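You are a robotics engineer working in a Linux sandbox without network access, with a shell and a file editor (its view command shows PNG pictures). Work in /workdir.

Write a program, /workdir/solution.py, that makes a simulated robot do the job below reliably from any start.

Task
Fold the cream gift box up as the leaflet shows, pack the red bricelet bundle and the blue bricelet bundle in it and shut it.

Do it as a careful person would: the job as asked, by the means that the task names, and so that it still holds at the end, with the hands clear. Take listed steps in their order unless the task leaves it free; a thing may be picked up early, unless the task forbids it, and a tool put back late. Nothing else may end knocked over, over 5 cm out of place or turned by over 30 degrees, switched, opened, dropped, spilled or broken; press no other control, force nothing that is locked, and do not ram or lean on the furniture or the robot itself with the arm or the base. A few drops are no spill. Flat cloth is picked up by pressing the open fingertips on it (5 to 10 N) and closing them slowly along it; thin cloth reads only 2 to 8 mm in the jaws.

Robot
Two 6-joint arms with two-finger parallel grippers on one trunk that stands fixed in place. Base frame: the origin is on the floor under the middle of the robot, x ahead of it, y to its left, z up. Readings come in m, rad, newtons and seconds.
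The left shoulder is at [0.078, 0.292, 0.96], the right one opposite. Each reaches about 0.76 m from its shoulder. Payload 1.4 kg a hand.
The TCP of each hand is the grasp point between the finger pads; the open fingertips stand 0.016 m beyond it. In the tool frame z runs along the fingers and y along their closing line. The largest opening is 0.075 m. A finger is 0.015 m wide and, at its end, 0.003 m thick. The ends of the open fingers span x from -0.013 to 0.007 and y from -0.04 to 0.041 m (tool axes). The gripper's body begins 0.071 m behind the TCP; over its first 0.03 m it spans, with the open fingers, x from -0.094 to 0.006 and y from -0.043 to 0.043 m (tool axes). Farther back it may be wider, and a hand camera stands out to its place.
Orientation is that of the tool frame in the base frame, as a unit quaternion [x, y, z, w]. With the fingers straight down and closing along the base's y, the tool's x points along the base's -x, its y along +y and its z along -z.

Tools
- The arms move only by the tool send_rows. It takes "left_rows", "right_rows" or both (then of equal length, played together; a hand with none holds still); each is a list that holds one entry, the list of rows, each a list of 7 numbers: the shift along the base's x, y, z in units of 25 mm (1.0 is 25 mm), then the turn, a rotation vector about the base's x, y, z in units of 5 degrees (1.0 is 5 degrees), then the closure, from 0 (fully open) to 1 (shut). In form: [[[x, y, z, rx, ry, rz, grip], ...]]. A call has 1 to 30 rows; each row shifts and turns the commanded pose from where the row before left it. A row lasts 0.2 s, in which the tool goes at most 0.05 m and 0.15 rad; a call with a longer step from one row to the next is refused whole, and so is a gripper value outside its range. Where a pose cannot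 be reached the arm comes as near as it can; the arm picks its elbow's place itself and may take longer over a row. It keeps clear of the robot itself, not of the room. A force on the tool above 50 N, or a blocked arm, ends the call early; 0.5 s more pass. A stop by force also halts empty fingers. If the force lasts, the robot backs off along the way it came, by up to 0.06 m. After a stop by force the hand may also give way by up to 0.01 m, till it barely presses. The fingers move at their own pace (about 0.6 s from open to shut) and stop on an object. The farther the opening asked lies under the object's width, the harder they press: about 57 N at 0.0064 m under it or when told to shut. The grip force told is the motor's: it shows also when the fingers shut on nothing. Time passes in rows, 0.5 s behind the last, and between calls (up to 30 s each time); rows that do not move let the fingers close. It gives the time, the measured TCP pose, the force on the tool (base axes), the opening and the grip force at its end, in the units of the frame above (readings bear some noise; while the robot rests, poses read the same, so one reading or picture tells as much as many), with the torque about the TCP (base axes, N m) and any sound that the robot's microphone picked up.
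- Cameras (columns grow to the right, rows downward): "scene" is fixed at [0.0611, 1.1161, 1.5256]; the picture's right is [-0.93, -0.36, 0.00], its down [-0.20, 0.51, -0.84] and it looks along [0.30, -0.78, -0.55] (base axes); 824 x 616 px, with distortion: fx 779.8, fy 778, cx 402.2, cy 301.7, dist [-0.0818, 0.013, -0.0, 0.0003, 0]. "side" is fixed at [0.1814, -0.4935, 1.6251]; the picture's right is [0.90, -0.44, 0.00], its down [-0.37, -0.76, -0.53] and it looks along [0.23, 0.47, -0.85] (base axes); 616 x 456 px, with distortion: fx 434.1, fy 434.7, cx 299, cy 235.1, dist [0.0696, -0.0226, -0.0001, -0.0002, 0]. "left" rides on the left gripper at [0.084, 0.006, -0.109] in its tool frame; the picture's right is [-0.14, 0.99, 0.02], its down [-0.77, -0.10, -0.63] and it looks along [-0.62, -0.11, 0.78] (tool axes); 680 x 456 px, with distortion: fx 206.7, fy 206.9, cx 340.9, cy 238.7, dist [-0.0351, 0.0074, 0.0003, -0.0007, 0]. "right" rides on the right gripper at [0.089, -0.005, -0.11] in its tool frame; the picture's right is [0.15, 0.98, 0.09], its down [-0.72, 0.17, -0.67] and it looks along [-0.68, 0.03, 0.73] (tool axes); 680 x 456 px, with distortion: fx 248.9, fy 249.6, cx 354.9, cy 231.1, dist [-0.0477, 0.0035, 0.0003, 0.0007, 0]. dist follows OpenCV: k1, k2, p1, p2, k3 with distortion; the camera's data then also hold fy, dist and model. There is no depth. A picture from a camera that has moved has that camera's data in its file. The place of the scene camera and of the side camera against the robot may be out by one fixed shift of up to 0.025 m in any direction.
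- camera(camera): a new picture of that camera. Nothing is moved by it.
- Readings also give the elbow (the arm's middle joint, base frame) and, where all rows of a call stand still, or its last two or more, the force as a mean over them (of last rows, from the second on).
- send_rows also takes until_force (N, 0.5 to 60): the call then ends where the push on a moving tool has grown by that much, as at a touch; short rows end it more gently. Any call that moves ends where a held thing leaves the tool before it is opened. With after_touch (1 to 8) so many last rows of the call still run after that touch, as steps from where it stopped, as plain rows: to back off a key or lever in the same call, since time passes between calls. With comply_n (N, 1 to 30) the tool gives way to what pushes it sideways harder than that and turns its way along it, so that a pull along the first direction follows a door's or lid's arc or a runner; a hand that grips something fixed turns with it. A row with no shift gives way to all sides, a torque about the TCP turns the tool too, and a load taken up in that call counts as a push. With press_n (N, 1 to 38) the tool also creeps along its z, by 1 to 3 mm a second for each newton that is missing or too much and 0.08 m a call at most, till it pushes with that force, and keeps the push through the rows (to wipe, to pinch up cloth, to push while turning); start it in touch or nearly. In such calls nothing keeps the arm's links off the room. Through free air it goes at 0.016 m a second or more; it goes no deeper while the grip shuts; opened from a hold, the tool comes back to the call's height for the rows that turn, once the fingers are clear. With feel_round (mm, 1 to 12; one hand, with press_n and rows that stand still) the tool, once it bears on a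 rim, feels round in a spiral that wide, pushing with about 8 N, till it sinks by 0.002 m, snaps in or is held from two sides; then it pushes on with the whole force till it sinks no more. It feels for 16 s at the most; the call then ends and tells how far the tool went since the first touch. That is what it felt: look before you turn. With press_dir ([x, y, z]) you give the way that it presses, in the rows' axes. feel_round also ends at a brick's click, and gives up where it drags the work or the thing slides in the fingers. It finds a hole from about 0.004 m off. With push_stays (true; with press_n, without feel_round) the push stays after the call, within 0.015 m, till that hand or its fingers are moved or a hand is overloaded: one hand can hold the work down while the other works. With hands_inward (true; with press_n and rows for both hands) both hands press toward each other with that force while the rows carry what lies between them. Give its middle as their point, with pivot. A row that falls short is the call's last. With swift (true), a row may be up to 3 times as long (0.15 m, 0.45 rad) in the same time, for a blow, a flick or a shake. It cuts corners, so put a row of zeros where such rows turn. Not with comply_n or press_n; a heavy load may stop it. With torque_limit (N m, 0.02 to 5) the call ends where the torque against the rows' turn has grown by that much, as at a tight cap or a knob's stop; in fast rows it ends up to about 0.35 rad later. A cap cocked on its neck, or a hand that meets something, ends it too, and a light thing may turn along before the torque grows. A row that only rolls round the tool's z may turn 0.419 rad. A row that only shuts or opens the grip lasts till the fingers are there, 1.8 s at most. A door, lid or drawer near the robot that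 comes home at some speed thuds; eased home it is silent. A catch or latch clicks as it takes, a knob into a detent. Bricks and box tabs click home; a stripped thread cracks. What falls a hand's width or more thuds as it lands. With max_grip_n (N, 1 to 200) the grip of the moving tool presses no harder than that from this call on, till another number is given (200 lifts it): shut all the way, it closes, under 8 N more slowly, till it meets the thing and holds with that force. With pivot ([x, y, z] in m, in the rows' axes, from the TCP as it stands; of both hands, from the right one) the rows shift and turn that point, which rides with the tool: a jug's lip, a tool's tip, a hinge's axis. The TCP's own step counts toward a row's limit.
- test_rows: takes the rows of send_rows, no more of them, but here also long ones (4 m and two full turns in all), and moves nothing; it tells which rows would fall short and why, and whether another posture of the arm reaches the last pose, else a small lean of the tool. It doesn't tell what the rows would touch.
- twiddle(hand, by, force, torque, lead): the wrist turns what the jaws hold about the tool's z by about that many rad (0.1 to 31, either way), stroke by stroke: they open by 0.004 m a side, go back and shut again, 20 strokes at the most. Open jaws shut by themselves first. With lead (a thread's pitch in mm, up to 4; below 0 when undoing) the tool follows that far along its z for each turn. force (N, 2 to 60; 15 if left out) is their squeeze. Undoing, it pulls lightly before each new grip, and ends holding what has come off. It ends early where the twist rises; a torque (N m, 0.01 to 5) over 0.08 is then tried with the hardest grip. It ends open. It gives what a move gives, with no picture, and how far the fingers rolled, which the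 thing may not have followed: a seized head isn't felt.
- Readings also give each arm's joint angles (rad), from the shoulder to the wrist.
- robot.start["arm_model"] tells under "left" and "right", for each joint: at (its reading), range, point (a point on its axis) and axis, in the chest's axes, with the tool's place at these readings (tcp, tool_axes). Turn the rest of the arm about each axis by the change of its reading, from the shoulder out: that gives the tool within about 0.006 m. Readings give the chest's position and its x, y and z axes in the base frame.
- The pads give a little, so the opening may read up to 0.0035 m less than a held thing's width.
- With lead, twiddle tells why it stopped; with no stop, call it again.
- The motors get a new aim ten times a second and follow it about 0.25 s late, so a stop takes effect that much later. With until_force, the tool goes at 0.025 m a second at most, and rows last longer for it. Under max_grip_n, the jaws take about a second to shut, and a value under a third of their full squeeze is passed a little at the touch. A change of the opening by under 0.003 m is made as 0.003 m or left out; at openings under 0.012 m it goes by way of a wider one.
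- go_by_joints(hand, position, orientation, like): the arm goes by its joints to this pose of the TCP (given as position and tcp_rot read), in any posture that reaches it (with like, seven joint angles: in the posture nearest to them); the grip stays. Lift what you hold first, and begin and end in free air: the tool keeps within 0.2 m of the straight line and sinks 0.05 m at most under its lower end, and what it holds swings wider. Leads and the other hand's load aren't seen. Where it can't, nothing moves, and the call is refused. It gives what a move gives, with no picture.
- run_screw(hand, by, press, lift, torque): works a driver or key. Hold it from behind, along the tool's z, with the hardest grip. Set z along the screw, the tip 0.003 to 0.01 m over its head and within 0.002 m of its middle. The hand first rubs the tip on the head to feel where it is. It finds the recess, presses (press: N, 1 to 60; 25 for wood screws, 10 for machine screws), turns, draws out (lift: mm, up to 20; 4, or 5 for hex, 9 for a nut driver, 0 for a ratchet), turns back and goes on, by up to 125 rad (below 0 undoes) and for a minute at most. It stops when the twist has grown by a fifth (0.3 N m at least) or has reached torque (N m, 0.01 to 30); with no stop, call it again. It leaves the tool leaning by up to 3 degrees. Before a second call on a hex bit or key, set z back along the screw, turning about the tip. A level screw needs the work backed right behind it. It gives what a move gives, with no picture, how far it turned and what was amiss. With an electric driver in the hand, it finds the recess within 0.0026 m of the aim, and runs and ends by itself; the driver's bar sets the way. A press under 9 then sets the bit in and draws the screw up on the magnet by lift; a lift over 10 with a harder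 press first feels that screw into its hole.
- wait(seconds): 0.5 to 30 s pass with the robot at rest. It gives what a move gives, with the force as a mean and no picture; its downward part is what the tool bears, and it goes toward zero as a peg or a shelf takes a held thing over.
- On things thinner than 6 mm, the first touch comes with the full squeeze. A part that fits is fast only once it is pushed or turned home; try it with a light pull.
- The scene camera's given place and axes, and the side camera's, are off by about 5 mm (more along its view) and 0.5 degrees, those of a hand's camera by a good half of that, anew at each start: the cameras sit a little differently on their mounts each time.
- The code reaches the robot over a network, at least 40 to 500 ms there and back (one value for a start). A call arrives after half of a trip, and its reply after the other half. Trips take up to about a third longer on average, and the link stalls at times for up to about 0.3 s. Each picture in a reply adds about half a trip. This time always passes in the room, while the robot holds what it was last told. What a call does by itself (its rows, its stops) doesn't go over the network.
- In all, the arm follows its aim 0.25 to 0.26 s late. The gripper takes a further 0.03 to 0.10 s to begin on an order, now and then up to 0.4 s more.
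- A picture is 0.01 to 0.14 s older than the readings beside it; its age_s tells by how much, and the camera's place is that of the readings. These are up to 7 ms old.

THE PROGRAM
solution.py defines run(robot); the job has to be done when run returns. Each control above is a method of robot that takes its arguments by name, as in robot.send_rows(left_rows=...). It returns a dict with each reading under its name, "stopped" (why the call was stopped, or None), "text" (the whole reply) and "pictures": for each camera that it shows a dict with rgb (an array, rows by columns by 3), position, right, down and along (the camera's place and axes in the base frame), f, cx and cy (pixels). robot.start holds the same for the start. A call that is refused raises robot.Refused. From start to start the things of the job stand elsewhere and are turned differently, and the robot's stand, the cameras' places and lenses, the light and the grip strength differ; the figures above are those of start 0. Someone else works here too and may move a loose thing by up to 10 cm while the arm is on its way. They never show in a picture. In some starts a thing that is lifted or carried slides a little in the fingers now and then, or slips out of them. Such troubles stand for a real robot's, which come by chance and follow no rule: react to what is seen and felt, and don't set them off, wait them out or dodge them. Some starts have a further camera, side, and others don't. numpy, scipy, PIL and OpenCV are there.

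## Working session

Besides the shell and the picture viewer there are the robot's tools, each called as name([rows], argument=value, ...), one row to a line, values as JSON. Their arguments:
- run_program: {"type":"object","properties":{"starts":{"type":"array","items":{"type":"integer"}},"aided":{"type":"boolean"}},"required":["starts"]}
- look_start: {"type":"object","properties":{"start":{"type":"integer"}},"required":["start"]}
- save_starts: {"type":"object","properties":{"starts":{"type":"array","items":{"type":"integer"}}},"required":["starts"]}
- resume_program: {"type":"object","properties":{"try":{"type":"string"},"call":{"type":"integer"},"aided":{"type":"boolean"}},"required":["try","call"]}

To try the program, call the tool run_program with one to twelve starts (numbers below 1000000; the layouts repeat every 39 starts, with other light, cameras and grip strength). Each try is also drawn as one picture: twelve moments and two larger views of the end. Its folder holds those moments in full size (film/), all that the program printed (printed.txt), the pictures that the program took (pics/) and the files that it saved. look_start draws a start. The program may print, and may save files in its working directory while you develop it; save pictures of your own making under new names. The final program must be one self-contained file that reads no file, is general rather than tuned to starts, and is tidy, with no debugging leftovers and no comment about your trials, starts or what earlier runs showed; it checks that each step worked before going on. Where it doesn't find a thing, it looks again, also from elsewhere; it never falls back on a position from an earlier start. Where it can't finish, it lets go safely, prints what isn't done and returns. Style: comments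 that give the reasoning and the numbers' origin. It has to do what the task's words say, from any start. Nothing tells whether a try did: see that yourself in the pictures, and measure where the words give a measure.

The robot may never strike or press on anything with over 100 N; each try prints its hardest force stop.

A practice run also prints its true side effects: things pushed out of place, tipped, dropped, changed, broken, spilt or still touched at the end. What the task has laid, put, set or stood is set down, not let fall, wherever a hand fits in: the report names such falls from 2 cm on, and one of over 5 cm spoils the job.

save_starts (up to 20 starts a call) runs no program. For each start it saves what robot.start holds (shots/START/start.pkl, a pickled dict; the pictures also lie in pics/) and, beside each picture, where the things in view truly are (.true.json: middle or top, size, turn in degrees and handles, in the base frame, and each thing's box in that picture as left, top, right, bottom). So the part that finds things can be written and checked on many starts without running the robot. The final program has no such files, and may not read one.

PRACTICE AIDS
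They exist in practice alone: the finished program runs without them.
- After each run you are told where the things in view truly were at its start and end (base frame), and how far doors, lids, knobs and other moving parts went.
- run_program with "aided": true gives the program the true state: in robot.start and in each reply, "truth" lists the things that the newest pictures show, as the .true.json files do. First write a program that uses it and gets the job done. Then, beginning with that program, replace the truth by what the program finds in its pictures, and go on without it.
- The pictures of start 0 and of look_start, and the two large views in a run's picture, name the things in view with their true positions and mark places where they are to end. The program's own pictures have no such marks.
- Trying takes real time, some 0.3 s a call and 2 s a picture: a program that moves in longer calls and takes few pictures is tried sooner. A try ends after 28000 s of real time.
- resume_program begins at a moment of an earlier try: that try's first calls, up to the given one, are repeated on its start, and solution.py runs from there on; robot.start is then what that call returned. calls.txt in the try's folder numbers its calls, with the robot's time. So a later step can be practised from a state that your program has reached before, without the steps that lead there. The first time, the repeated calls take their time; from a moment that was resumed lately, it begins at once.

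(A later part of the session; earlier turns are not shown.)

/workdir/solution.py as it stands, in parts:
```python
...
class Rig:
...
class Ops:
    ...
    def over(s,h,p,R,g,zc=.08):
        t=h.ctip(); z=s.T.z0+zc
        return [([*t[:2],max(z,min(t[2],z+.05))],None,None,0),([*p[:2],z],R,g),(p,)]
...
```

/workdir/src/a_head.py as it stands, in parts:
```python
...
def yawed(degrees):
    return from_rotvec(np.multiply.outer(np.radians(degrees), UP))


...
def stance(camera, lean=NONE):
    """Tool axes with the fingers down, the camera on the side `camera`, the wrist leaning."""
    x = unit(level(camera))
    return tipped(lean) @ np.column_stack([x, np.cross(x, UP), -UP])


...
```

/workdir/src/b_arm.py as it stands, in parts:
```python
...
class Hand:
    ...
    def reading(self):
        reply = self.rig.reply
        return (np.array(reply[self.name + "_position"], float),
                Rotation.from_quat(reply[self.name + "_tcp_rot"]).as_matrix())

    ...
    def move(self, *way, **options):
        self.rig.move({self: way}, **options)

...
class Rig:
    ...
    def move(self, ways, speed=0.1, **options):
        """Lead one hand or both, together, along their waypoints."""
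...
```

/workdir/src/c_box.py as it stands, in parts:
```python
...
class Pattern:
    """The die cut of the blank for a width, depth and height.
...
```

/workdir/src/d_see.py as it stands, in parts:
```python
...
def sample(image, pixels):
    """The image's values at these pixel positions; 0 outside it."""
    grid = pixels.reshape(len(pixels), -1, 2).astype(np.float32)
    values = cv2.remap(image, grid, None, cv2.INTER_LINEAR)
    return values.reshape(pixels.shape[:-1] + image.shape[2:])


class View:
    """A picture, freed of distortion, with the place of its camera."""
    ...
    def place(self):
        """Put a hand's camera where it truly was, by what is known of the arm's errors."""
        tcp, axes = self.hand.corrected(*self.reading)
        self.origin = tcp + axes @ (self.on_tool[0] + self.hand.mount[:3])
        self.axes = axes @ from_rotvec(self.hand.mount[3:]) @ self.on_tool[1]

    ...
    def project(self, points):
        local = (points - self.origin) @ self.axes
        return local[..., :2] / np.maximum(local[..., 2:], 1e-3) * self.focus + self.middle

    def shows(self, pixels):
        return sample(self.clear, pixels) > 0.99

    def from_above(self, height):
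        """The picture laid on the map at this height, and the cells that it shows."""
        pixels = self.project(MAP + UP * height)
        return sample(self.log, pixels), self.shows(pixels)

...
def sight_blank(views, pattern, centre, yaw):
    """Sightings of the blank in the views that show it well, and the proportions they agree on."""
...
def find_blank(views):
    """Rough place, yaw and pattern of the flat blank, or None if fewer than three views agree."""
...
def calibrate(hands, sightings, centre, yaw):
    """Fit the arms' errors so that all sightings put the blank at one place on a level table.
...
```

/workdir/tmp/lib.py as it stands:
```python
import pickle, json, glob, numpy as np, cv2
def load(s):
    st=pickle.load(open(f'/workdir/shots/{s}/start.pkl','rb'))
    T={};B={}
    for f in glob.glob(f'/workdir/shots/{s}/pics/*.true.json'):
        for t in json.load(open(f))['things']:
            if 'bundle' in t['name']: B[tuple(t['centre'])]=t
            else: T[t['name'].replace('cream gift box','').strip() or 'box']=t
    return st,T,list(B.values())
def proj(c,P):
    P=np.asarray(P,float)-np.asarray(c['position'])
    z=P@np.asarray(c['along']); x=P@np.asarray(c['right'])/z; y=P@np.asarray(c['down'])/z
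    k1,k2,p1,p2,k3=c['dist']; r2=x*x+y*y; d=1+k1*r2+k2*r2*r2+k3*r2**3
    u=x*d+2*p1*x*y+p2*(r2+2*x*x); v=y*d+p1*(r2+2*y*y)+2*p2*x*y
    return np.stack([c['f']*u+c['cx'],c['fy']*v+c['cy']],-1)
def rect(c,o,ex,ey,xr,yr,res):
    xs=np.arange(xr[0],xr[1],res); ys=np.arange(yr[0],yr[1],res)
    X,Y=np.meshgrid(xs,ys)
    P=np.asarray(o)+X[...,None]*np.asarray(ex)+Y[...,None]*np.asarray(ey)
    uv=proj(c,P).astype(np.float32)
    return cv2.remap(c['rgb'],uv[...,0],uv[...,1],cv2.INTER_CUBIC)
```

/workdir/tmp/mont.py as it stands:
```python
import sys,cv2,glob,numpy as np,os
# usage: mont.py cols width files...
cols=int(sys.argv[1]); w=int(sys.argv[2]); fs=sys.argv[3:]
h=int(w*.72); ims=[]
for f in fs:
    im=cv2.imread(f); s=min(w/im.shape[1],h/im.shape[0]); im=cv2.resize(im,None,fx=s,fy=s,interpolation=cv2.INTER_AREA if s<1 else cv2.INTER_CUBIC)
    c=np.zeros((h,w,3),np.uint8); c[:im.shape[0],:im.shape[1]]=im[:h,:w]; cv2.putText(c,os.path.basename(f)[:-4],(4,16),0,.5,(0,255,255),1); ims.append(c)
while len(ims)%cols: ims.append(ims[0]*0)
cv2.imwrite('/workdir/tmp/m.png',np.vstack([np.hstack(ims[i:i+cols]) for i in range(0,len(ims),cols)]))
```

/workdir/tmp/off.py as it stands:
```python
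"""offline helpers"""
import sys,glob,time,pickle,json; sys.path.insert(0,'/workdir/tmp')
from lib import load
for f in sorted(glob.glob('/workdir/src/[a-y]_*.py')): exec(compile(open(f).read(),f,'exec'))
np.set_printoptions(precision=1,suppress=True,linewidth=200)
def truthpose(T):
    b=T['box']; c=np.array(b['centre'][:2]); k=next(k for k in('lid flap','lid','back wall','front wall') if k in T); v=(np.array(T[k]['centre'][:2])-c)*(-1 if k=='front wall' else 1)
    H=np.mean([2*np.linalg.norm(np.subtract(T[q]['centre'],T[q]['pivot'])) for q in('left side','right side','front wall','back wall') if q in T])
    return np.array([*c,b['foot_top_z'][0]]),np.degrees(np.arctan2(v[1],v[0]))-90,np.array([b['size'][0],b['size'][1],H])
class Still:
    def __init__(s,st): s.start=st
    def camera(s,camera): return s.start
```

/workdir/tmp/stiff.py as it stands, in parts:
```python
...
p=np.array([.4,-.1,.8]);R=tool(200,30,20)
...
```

View /workdir/tmp/m.png

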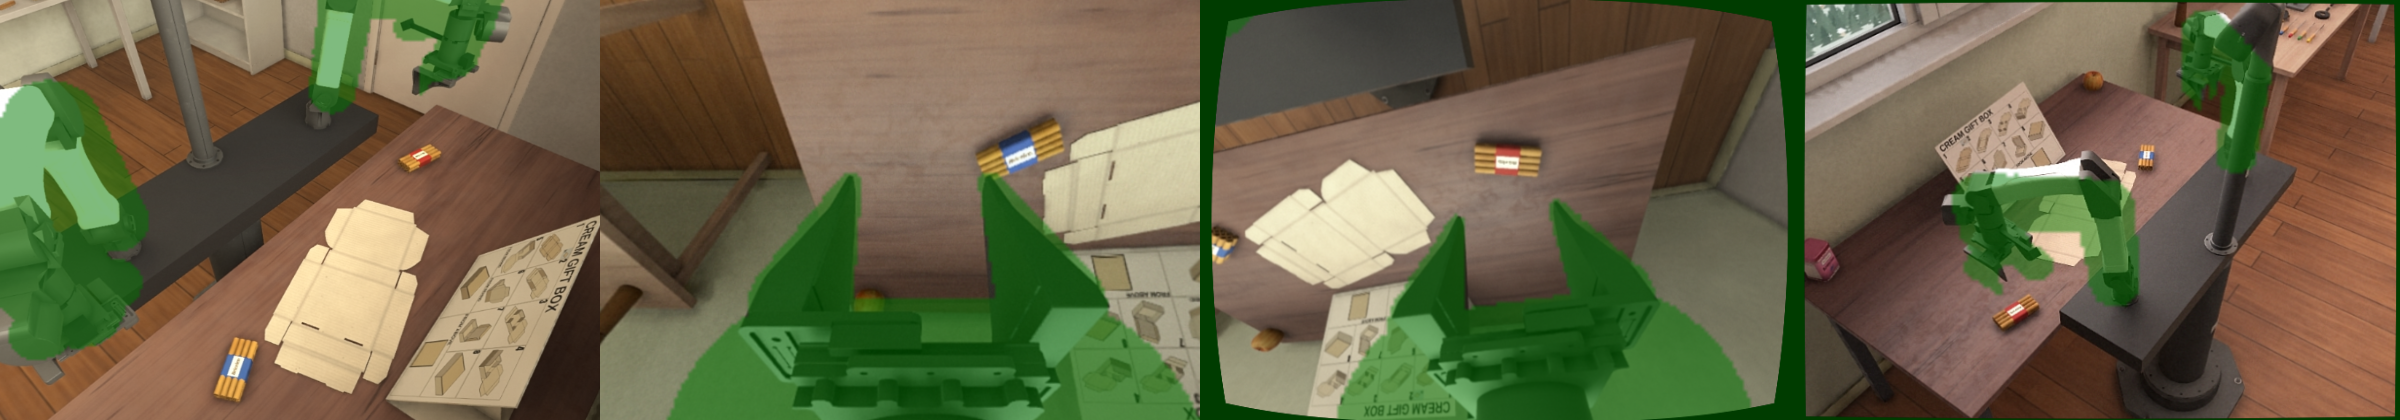

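```bash
cd /workdir && cat > src/f_bench.py <<'E'
# --------------------------------------------------------------------------------------
# Getting to know the work place
# --------------------------------------------------------------------------------------

# Poses for pictures, for the left hand and mirrored for the right one: fingertip (x, y, z),
# heading of the camera's side, lean (x, y). The first set, at the height where the hands
# begin, takes in the whole table. The second, with z over the table, spreads over the places
# and leans of the work, so that each joint's error shows.
SURVEY_POSES = [((0.33, 0.48, 0.95), 255, (0, 0)), ((0.42, 0.42, 0.95), 180, (-22, 0)),
                ((0.38, 0.14, 0.95), 180, (-20, 5)), ((0.30, 0.12, 0.95), 90, (0, 5)),
                ((0.30, 0.36, 0.95), 135, (0, 0))]
GAUGE_POSES = [((0.45, 0.28, 0.12), 100, (0, 10)), ((0.44, 0.16, 0.10), 180, (-5, 35)),
               ((0.42, 0.02, 0.10), 90, (-5, 25)), ((0.29, -0.02, 0.12), 90, (0, 15)),
               ((0.35, -0.08, 0.10), 180, (-10, 35)), ((0.38, 0.04, 0.16), 170, (-28, 0)),
               ((0.40, 0.13, 0.14), 235, (-8, -5)), ((0.33, 0.08, 0.14), 55, (0, 0)),
               ((0.32, 0.20, 0.11), 170, (-12, 0))]


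class Bench:
    """The robot at its table: what is known of the table, the box and the bundles."""

    def __init__(self, robot):
        self.rig = Rig(robot)

    def tour(self, poses, height=0.0):
        """A picture of each hand's camera from each of these poses."""
        views = []
        for hand in self.rig.hands:
            mirror = AHEAD + hand.outward + UP
            rest = To(hand.aim, hand.axes)
            for tip, camera, lean in poses:
                axes = stance(yawed(camera) @ AHEAD * mirror, np.r_[lean, 0] * mirror)
                hand.move(*hand.over(tip * mirror + UP * height, axes, WIDE, 0), To(rows=1), speed=0.2)
                views.append(View(self.rig, hand.name))
            hand.move(rest, speed=0.2)
        return views

    def survey(self):
        """Find the blank, and use its outline to find its size, the table and the arms' errors."""
        rig = self.rig
        rig.move({hand: hand.over(AHEAD * 0.3 + hand.outward * 0.42 + UP * 0.95, stance(-AHEAD), WIDE, 0)
                  for hand in rig.hands}, speed=0.2)
        fixed = [View(rig, name) for name in rig.fixed_cameras]
        views = self.tour(SURVEY_POSES)
        found = find_blank(fixed + views)
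        pattern, centre, yaw = found
        for poses in ([], GAUGE_POSES, []):
            views += self.tour(poses, centre[2]) if poses else []
            sightings, pattern = sight_blank(views, pattern, centre, yaw)
            centre, yaw, scale, scatter = calibrate(rig.hands, sightings, centre, yaw)
            pattern = Pattern(*pattern.size * scale)
        self.pattern, self.centre, self.yaw = pattern, centre, yaw
        print(len(sightings), (pattern.size * 1000).round(1), centre.round(4), round(yaw, 1), round(scatter * 1000, 1))


E
cat > dev/wrap.py <<'E'
import pickle, traceback, sys, os, time as _time
class Spy:
    """dev: logs every call"""
    def __init__(s,robot): s.r=robot; s.start=robot.start; s.Refused=robot.Refused; s.log=[('start',{},s.slim(robot.start))]; s.n=0; s.T={}; s.fresh=set(); s.note(robot.start)
    def slim(s,r): return {**r,'pictures':{k:{a:b for a,b in v.items() if a!='rgb'} for k,v in (r.get('pictures') or {}).items()}}
    def note(s,r):
        if r.get('truth'): s.fresh=set(); s.B=[]
        for t in r.get('truth',[]):
            if 'bundle' in t['name']: s.B.append(t); continue
            k=t['name'].replace('cream gift box','').strip() or 'box'; s.T[k]=t; s.fresh.add(k)
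    def __getattr__(s,name):
        def call(**kw):
            r=getattr(s.r,name)(**kw); s.n+=1; s.log.append((name,kw,s.slim(r))); s.note(r)
            if 'short by' in r['text']: print('   !!',[l[:6]+l[60:] for l in r['text'].split('\n') if 'short by' in l])
            if r.get('heard'): print('   HEARD',s.n,r['heard'])
            return r
        return call
def run(robot):
    global SPY
    SPY=Spy(robot)
    try: main(SPY)
    except Exception: print(traceback.format_exc(limit=-4)[-900:])
    finally: pickle.dump(SPY.log,open('log.pkl','wb'))
E
cat > dev/x1.py <<'E'
def main(robot):
    b=Bench(robot); b.survey(); t=SPY.T['box']; print(t['size'],t['centre'],t['foot_top_z'],t['yaw'])
    h=b.rig.hands[0]; p=h.sent[0]+[.01,0,0]; q=Rotation.from_matrix(h.sent[1]).as_quat()
    print('lag',((h.reading()[0]-h.sent[0])*1000).round(1))
    r=robot.go_by_joints(hand='left',position=p.tolist(),orientation=q.tolist()); print(r['time']-b.rig.reply['time'],((r['left_position']-p)*1000).round(1))
    for d in (1,-1,-1,1):
        r=robot.send_rows(left_rows=[[[d,d,d*.5,0,0,0,0]]]); p=p+np.array([d,d,d*.5])*.025; print(((r['left_position']-p)*1000).round(1),end='')
E
cat > mk.sh <<'E'
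cat src/[a-y]_*.py dev/wrap.py dev/$1.py > solution.py && python3 -m py_compile solution.py
E
sh mk.sh x1
```

```text
(no output)
```

run_program(starts=[9,24,17], aided=true)

```text
start 9: the program ran to its end; ended at 147 s after 68 calls; force stops 0; side effects: none; picture: runs/066_start9/film.png
truly, at the start (base frame, m): cream gift box middle [0.405, -0.016, 0.738], turned 6.0 degrees; bricelet bundle middle [0.553, -0.382, 0.749], turned -113.0 degrees; cream gift box inside top [0.405, -0.015, 0.739], turned 6.0 degrees; bricelet bundle middle [0.401, 0.48, 0.749], turned -152.0 degrees; cream gift box lid middle [0.384, 0.196, 0.738], turned to 0.0 degrees (shut 90.0, open 0.0); cream gift box left lid wing middle [0.293, 0.191, 0.738], turned to 0.0 degrees (shut 90.0, open 0.0); cream gift box back wall middle [0.394, 0.093, 0.738], turned to -0.0 degrees (shut 90.0, open 0.0); cream gift box left back ear middle [0.294, 0.082, 0.738], turned to 0.0 degrees (shut 90.0, open 0.0); cream gift box lid flap middle [0.375, 0.296, 0.738], turned to 0.0 degrees (shut 90.0, open 0.0); cream gift box right lid wing middle [0.475, 0.209, 0.738], turned to 0.0 degrees (shut 90.0, open 0.0); cream gift box right back ear middle [0.495, 0.102, 0.738], turned to 0.0 degrees (shut 90.0, open 0.0); cream gift box left side middle [0.304, -0.026, 0.738], turned to -0.0 degrees (shut 90.0, open 0.0); cream gift box right side middle [0.506, -0.007, 0.738], turned to -0.0 degrees (shut 90.0, open 0.0); cream gift box front wall middle [0.416, -0.125, 0.738], turned to -0.0 degrees (shut 90.0, open 0.0); cream gift box left front ear middle [0.315, -0.134, 0.738], turned to -0.0 degrees (shut 90.0, open 0.0); cream gift box inner wall middle [0.421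, -0.182, 0.738], turned to -0.0 degrees (shut 90.0, open 0.0)
truly, at the end (base frame, m): cream gift box middle [0.405, -0.016, 0.738], turned 6.0 degrees; bricelet bundle middle [0.553, -0.382, 0.749], turned -113.0 degrees; cream gift box inside top [0.405, -0.015, 0.739], turned 6.0 degrees; bricelet bundle middle [0.401, 0.48, 0.749], turned -152.0 degrees; cream gift box lid flap middle [0.375, 0.296, 0.738], turned to 0.0 degrees (shut 90.0, open 0.0); cream gift box left lid wing middle [0.293, 0.191, 0.738], turned to 0.0 degrees (shut 90.0, open 0.0); cream gift box lid middle [0.384, 0.196, 0.738], turned to 0.0 degrees (shut 90.0, open 0.0); cream gift box inner wall middle [0.421, -0.182, 0.738], turned to -0.0 degrees (shut 90.0, open 0.0); cream gift box right lid wing middle [0.475, 0.209, 0.738], turned to 0.0 degrees (shut 90.0, open 0.0); cream gift box left front ear middle [0.315, -0.134, 0.738], turned to -0.0 degrees (shut 90.0, open 0.0); cream gift box wall top middle [0.419, -0.154, 0.738], turned to -0.0 degrees (shut 90.0, open 0.0); cream gift box front wall middle [0.416, -0.125, 0.738], turned to -0.0 degrees (shut 90.0, open 0.0); cream gift box left back ear middle [0.294, 0.082, 0.738], turned to 0.0 degrees (shut 90.0, open 0.0); cream gift box back wall middle [0.394, 0.093, 0.738], turned to -0.0 degrees (shut 90.0, open 0.0); cream gift box right front ear middle [0.516, -0.114, 0.738], turned to -0.0 degrees (shut 90.0, open 0.0); cream gift box right back ear middle [0.495, 0.102, 0.738], turned to 0.0 degrees (shut 90.0, open 0.0)
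truly, parts that move: cream gift box lid turns from 90 (shut) to 0 (open) degrees: 0 at the start, 0 to 0 on the way, 0 at the end; cream gift box left lid wing turns from 90 (shut) to 0 (open) degrees: 0 at the start, 0 to 0 on the way, 0 at the end; cream gift box back wall turns from 90 (shut) to 0 (open) degrees: -0 at the start, -0 to -0 on the way, -0 at the end; cream gift box left back ear turns from 90 (shut) to 0 (open) degrees: 0 at the start, 0 to 0 on the way, 0 at the end; cream gift box lid flap turns from 90 (shut) to 0 (open) degrees: 0 at the start, 0 to 0 on the way, 0 at the end; cream gift box right lid wing turns from 90 (shut) to 0 (open) degrees: 0 at the start, 0 to 0 on the way, 0 at the end; cream gift box right back ear turns from 90 (shut) to 0 (open) degrees: 0 at the start, 0 to 0 on the way, 0 at the end; cream gift box left side turns from 90 (shut) to 0 (open) degrees: -0 at the start, -0 to -0 on the way, -0 at the end
25 [151.2 167.4  51.4] [ 0.4096 -0.0225  0.7391] 4.8 1.2
[0.151, 0.168, 0.003] [0.405, -0.016, 0.738] [0.736, 0.739] 6.0
lag [-0.3 -3.2 -1.5]
11.200000000000017 [-1.4 -0.7 -0.6]
[-1.8 -3.2 -0.3][ 1.   2.6 -0.3][0.8 2.1 0.5][-3.3 -3.   0. ]

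start 24: the program ran to its end; ended at 146 s after 68 calls; force stops 0; side effects: none; picture: runs/066_start24/film.png
truly, at the start (base frame, m): cream gift box middle [0.555, 0.071, 0.738], turned 41.0 degrees; bricelet bundle middle [0.562, -0.37, 0.749], turned -112.0 degrees; cream gift box inside top [0.553, 0.073, 0.74], turned 41.0 degrees; bricelet bundle middle [0.497, 0.44, 0.749], turned -125.0 degrees; cream gift box left lid wing middle [0.34, 0.186, 0.738], turned to 0.0 degrees (shut 90.0, open 0.0); cream gift box lid middle [0.408, 0.24, 0.738], turned to 0.0 degrees (shut 90.0, open 0.0); cream gift box lid flap middle [0.339, 0.319, 0.738], turned to 0.0 degrees (shut 90.0, open 0.0); cream gift box left back ear middle [0.407, 0.094, 0.738], turned to 0.0 degrees (shut 90.0, open 0.0); cream gift box back wall middle [0.479, 0.158, 0.738], turned to -0.0 degrees (shut 90.0, open 0.0); cream gift box right lid wing middle [0.471, 0.3, 0.738], turned to 0.0 degrees (shut 90.0, open 0.0); cream gift box right back ear middle [0.553, 0.221, 0.738], turned to 0.0 degrees (shut 90.0, open 0.0); cream gift box left side middle [0.482, 0.008, 0.738], turned to 0.0 degrees (shut 90.0, open 0.0); cream gift box right side middle [0.628, 0.135, 0.738], turned to 0.0 degrees (shut 90.0, open 0.0); cream gift box left front ear middle [0.557, -0.079, 0.738], turned to -0.0 degrees (shut 90.0, open 0.0); cream gift box front wall middle [0.63, -0.015, 0.738], turned to -0.0 degrees (shut 90.0, open 0.0)
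truly, at the end (base frame, m): cream gift box middle [0.555, 0.071, 0.738], turned 41.0 degrees; bricelet bundle middle [0.562, -0.37, 0.749], turned -112.0 degrees; cream gift box inside top [0.553, 0.073, 0.74], turned 41.0 degrees; bricelet bundle middle [0.497, 0.44, 0.749], turned -125.0 degrees; cream gift box lid flap middle [0.339, 0.319, 0.738], turned to 0.0 degrees (shut 90.0, open 0.0); cream gift box right lid wing middle [0.471, 0.3, 0.738], turned to 0.0 degrees (shut 90.0, open 0.0); cream gift box lid middle [0.408, 0.24, 0.738], turned to 0.0 degrees (shut 90.0, open 0.0); cream gift box left lid wing middle [0.34, 0.186, 0.738], turned to 0.0 degrees (shut 90.0, open 0.0); cream gift box back wall middle [0.479, 0.158, 0.738], turned to -0.0 degrees (shut 90.0, open 0.0); cream gift box right back ear middle [0.553, 0.221, 0.738], turned to 0.0 degrees (shut 90.0, open 0.0); cream gift box left back ear middle [0.407, 0.094, 0.738], turned to 0.0 degrees (shut 90.0, open 0.0)
truly, parts that move: cream gift box left lid wing turns from 90 (shut) to 0 (open) degrees: 0 at the start, 0 to 0 on the way, 0 at the end; cream gift box lid turns from 90 (shut) to 0 (open) degrees: 0 at the start, 0 to 0 on the way, 0 at the end; cream gift box lid flap turns from 90 (shut) to 0 (open) degrees: 0 at the start, 0 to 0 on the way, 0 at the end; cream gift box left back ear turns from 90 (shut) to 0 (open) degrees: 0 at the start, 0 to 0 on the way, 0 at the end; cream gift box back wall turns from 90 (shut) to 0 (open) degrees: -0 at the start, -0 to -0 on the way, -0 at the end; cream gift box right lid wing turns from 90 (shut) to 0 (open) degrees: 0 at the start, 0 to 0 on the way, 0 at the end; cream gift box right back ear turns from 90 (shut) to 0 (open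) degrees: 0 at the start, 0 to 0 on the way, 0 at the end; cream gift box left side turns from 90 (shut) to 0 (open) degrees: 0 at the start, 0 to 0 on the way, 0 at the end
22 [148.4 182.9  45.9] [0.5578 0.0707 0.7413] 41.0 2.4
[0.148, 0.184, 0.003] [0.555, 0.071, 0.738] [0.737, 0.74] 41.0
lag [-1.7 -2.7  0.5]
10.300000000000011 [-1.3  0.2 -0.2]
[-2.2 -3.4 -0.1][ 0.7  0.6 -0. ][0.4 2.1 1.1][-1.5 -2.4 -0.8]

start 17: the program ran to its end; ended at 151 s after 68 calls; force stops 0; side effects: none; picture: runs/066_start17/film.png
truly, at the start (base frame, m): cream gift box middle [0.434, -0.083, 0.743], turned 111.0 degrees; bricelet bundle middle [0.408, 0.148, 0.754], turned -26.0 degrees; cream gift box inside top [0.432, -0.084, 0.745], turned 111.0 degrees; bricelet bundle middle [0.432, -0.514, 0.754], turned 163.0 degrees; cream gift box right back ear middle [0.295, -0.031, 0.743], turned to 0.0 degrees (shut 90.0, open 0.0); cream gift box right lid wing middle [0.197, -0.08, 0.743], turned to 0.0 degrees (shut 90.0, open 0.0); cream gift box right side middle [0.398, 0.009, 0.743], turned to 0.0 degrees (shut 90.0, open 0.0); cream gift box back wall middle [0.33, -0.123, 0.743], turned to 0.0 degrees (shut 90.0, open 0.0); cream gift box left back ear middle [0.366, -0.215, 0.743], turned to 0.0 degrees (shut 90.0, open 0.0); cream gift box left lid wing middle [0.261, -0.245, 0.743], turned to 0.0 degrees (shut 90.0, open 0.0); cream gift box lid middle [0.232, -0.161, 0.743], turned to -0.0 degrees (shut 90.0, open 0.0); cream gift box left side middle [0.469, -0.175, 0.743], turned to -0.0 degrees (shut 90.0, open 0.0); cream gift box right front ear middle [0.501, 0.049, 0.743], turned to 0.0 degrees (shut 90.0, open 0.0); cream gift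 box lid flap middle [0.138, -0.197, 0.743], turned to -0.0 degrees (shut 90.0, open 0.0); cream gift box front wall middle [0.537, -0.043, 0.743], turned to -0.0 degrees (shut 90.0, open 0.0); cream gift box wall top middle [0.562, -0.033, 0.743], turned to 0.0 degrees (shut 90.0, open 0.0)
truly, at the end (base frame, m): cream gift box middle [0.434, -0.083, 0.743], turned 111.0 degrees; bricelet bundle middle [0.408, 0.148, 0.754], turned -26.0 degrees; cream gift box inside top [0.432, -0.084, 0.745], turned 111.0 degrees; bricelet bundle middle [0.432, -0.514, 0.754], turned 163.0 degrees; cream gift box left lid wing middle [0.261, -0.245, 0.743], turned to 0.0 degrees (shut 90.0, open 0.0); cream gift box left back ear middle [0.366, -0.215, 0.743], turned to 0.0 degrees (shut 90.0, open 0.0); cream gift box lid middle [0.232, -0.161, 0.743], turned to -0.0 degrees (shut 90.0, open 0.0); cream gift box lid flap middle [0.138, -0.197, 0.743], turned to -0.0 degrees (shut 90.0, open 0.0); cream gift box left side middle [0.469, -0.175, 0.743], turned to -0.0 degrees (shut 90.0, open 0.0); cream gift box back wall middle [0.33, -0.123, 0.743], turned to 0.0 degrees (shut 90.0, open 0.0); cream gift box right lid wing middle [0.197, -0.08, 0.743], turned to 0.0 degrees (shut 90.0, open 0.0)
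truly, parts that move: cream gift box right back ear turns from 90 (shut) to 0 (open) degrees: 0 at the start, 0 to 0 on the way, 0 at the end; cream gift box right lid wing turns from 90 (shut) to 0 (open) degrees: 0 at the start, 0 to 0 on the way, 0 at the end; cream gift box right side turns from 90 (shut) to 0 (open) degrees: 0 at the start, 0 to 0 on the way, 0 at the end; cream gift box back wall turns from 90 (shut) to 0 (open) degrees: 0 at the start, 0 to 0 on the way, 0 at the end; cream gift box left back ear turns from 90 (shut) to 0 (open) degrees: 0 at the start, 0 to 0 on the way, 0 at the end; cream gift box left lid wing turns from 90 (shut) to 0 (open) degrees: 0 at the start, 0 to 0 on the way, 0 at the end; cream gift box lid turns from 90 (shut) to 0 (open) degrees: -0 at the start, -0 to -0 on the way, -0 at the end; cream gift box left side turns from 90 (shut) to 0 (open) degrees: -0 at the start, -0 to -0 on the way, -0 at the end
23 [150.  175.9  46.9] [ 0.4511 -0.0818  0.7423] 111.2 1.5
[0.15, 0.174, 0.003] [0.434, -0.083, 0.743] [0.742, 0.745] 111.0
lag [-1.3 -2.9  0.1]
10.600000000000023 [-1.7 -0.6 -0.4]
[-2.  -3.3  0.3][-0.7  0.9 -0.6][0.9 1.5 0.7][-2.1 -3.6 -1.5]
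```

```bash
cd /workdir && cat >> tmp/off.py <<'E'
class Replay:
    """plays back a logged run; motion calls just advance"""
    Refused=RuntimeError
    def __init__(s,run):
        s.dir=glob.glob(f'/workdir/runs/{run}')[0]; s.log=pickle.load(open(s.dir+'/log.pkl','rb')); s.start=s.log[0][2]; s.i=0
        s.cams=[i for i,e in enumerate(s.log) if e[0]=='camera']
        fs=sorted((f for f in glob.glob(s.dir+'/pics/*.png')),key=lambda f:int(f.split('/')[-1].split('_')[0])); s.files=dict(zip(s.cams,fs[-len(s.cams):]))
    def send_rows(s,**k):
        if s.i+1<len(s.log) and s.log[s.i+1][0]!='camera': s.i+=1
        return s.log[s.i][2]
    def camera(s,camera):
        s.i=next(i for i in s.cams if i>s.i); r=dict(s.log[s.i][2]); r['pictures']={camera:dict(r['pictures'][camera],rgb=cv2.imread(s.files[s.i])[...,::-1])}; return r
E
cat > tmp/t2.py <<'E'
from off import *
import off
out=[]
for s in (9,24,17):
    b=Bench(Replay(f'066_start{s}')); VV=[]; old=View.__init__
    def init(v,*a): old(v,*a); VV.append(v)
    View.__init__=init; t=time.time(); b.survey(); View.__init__=old; print(time.time()-t)
    ims=[];cols=[]
    for v in VV:
        if not v.hand: continue
        v.place(); im,sh=v.from_above(b.centre[2]); im[~sh]=np.nan; ims.append(im)
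        px=v.project(b.centre[None]); cols.append(int(np.exp(sample(v.log,px)[0,1])-12) if v.shows(px)[0] else 0)
    print(cols)
    out.append(np.nan_to_num(np.exp(np.nanmedian(ims,0))-12).clip(0,255).astype(np.uint8)[::-1,::-1])
cv2.imwrite('m.png',cv2.resize(np.hstack(out)[...,::-1],None,fx=1.6,fy=1.6))
E
cd tmp && python3 -W ignore t2.py
```

```text
25 [151.2 167.4  51.4] [ 0.4 -0.   0.7] 4.8 1.2
24.910313367843628
[0, 0, 182, 183, 0, 0, 244, 220, 224, 233, 195, 183, 171, 143, 189, 185, 180, 200, 191, 233, 222, 219, 232, 240, 228, 228, 227, 223]
22 [148.4 182.9  45.9] [0.6 0.1 0.7] 41.0 2.4
24.159053564071655
[0, 180, 195, 195, 191, 0, 192, 202, 183, 0, 185, 207, 0, 0, 0, 184, 192, 0, 202, 191, 185, 188, 192, 193, 173, 176, 184, 0]
23 [150.  175.9  46.9] [ 0.5 -0.1  0.7] 111.2 1.5
24.797760486602783
[0, 164, 163, 0, 0, 0, 191, 161, 166, 0, 164, 175, 174, 174, 0, 160, 181, 170, 172, 176, 180, 164, 0, 168, 163, 184, 165, 0]
```

View /workdir/tmp/m.png

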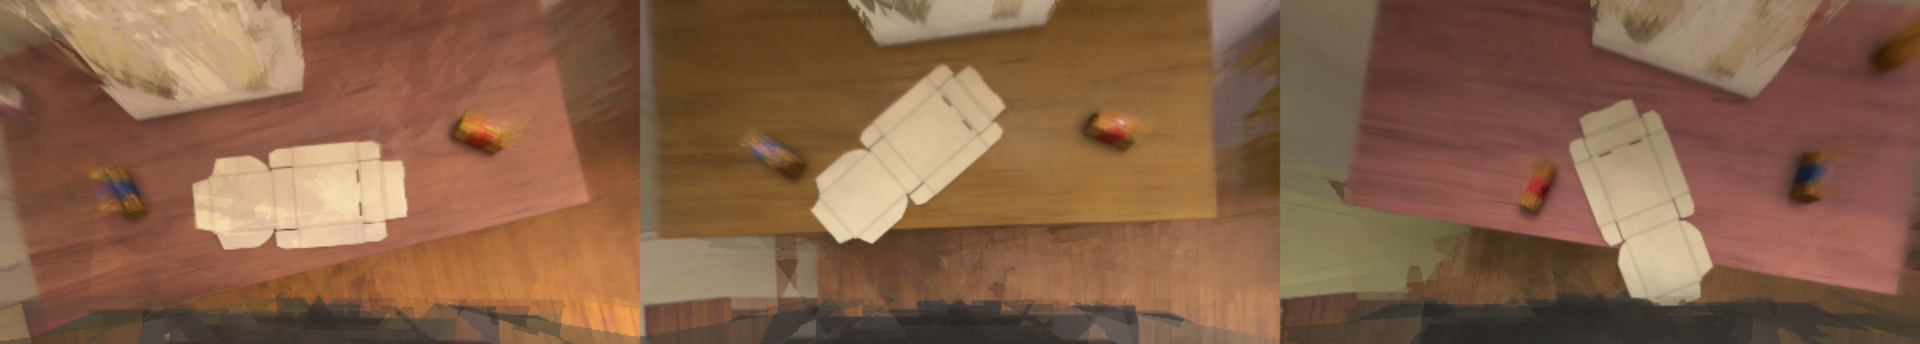

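```bash
cd /workdir && ls runs/0[456]*/*.png | grep -v film | tr '\n' ' ' | sed 's/runs\///g; s/_start9//g' ; python3 tmp/mont.py 2 760 runs/055_start9/a_left.png runs/055_start9/a_scene.png runs/047_start9/a_right.png runs/065_start9/a_scene.png
```

```text
040/a_right.png 040/b_right.png 043/a_right.png 043/b_right.png 044/a_right.png 044/b_right.png 045/a_right.png 045/b_right.png 046/a_right.png 047/a_right.png 049/a_left.png 049/a_scene.png 050/a_left.png 050/a_scene.png 052/a_left.png 052/a_scene.png 053/a_left.png 053/a_scene.png 055/a_left.png 055/a_scene.png 056/a_left.png 056/a_right.png 056/a_scene.png 057/a_left.png 057/a_right.png 057/a_scene.png 057/b_right.png 057/b_scene.png 059/a_scene.png 059/b_scene.png 059/c_scene.png 060/a_scene.png 063/b_right.png 063/b_scene.png 064/a_right.png 065/a_scene.png 
```

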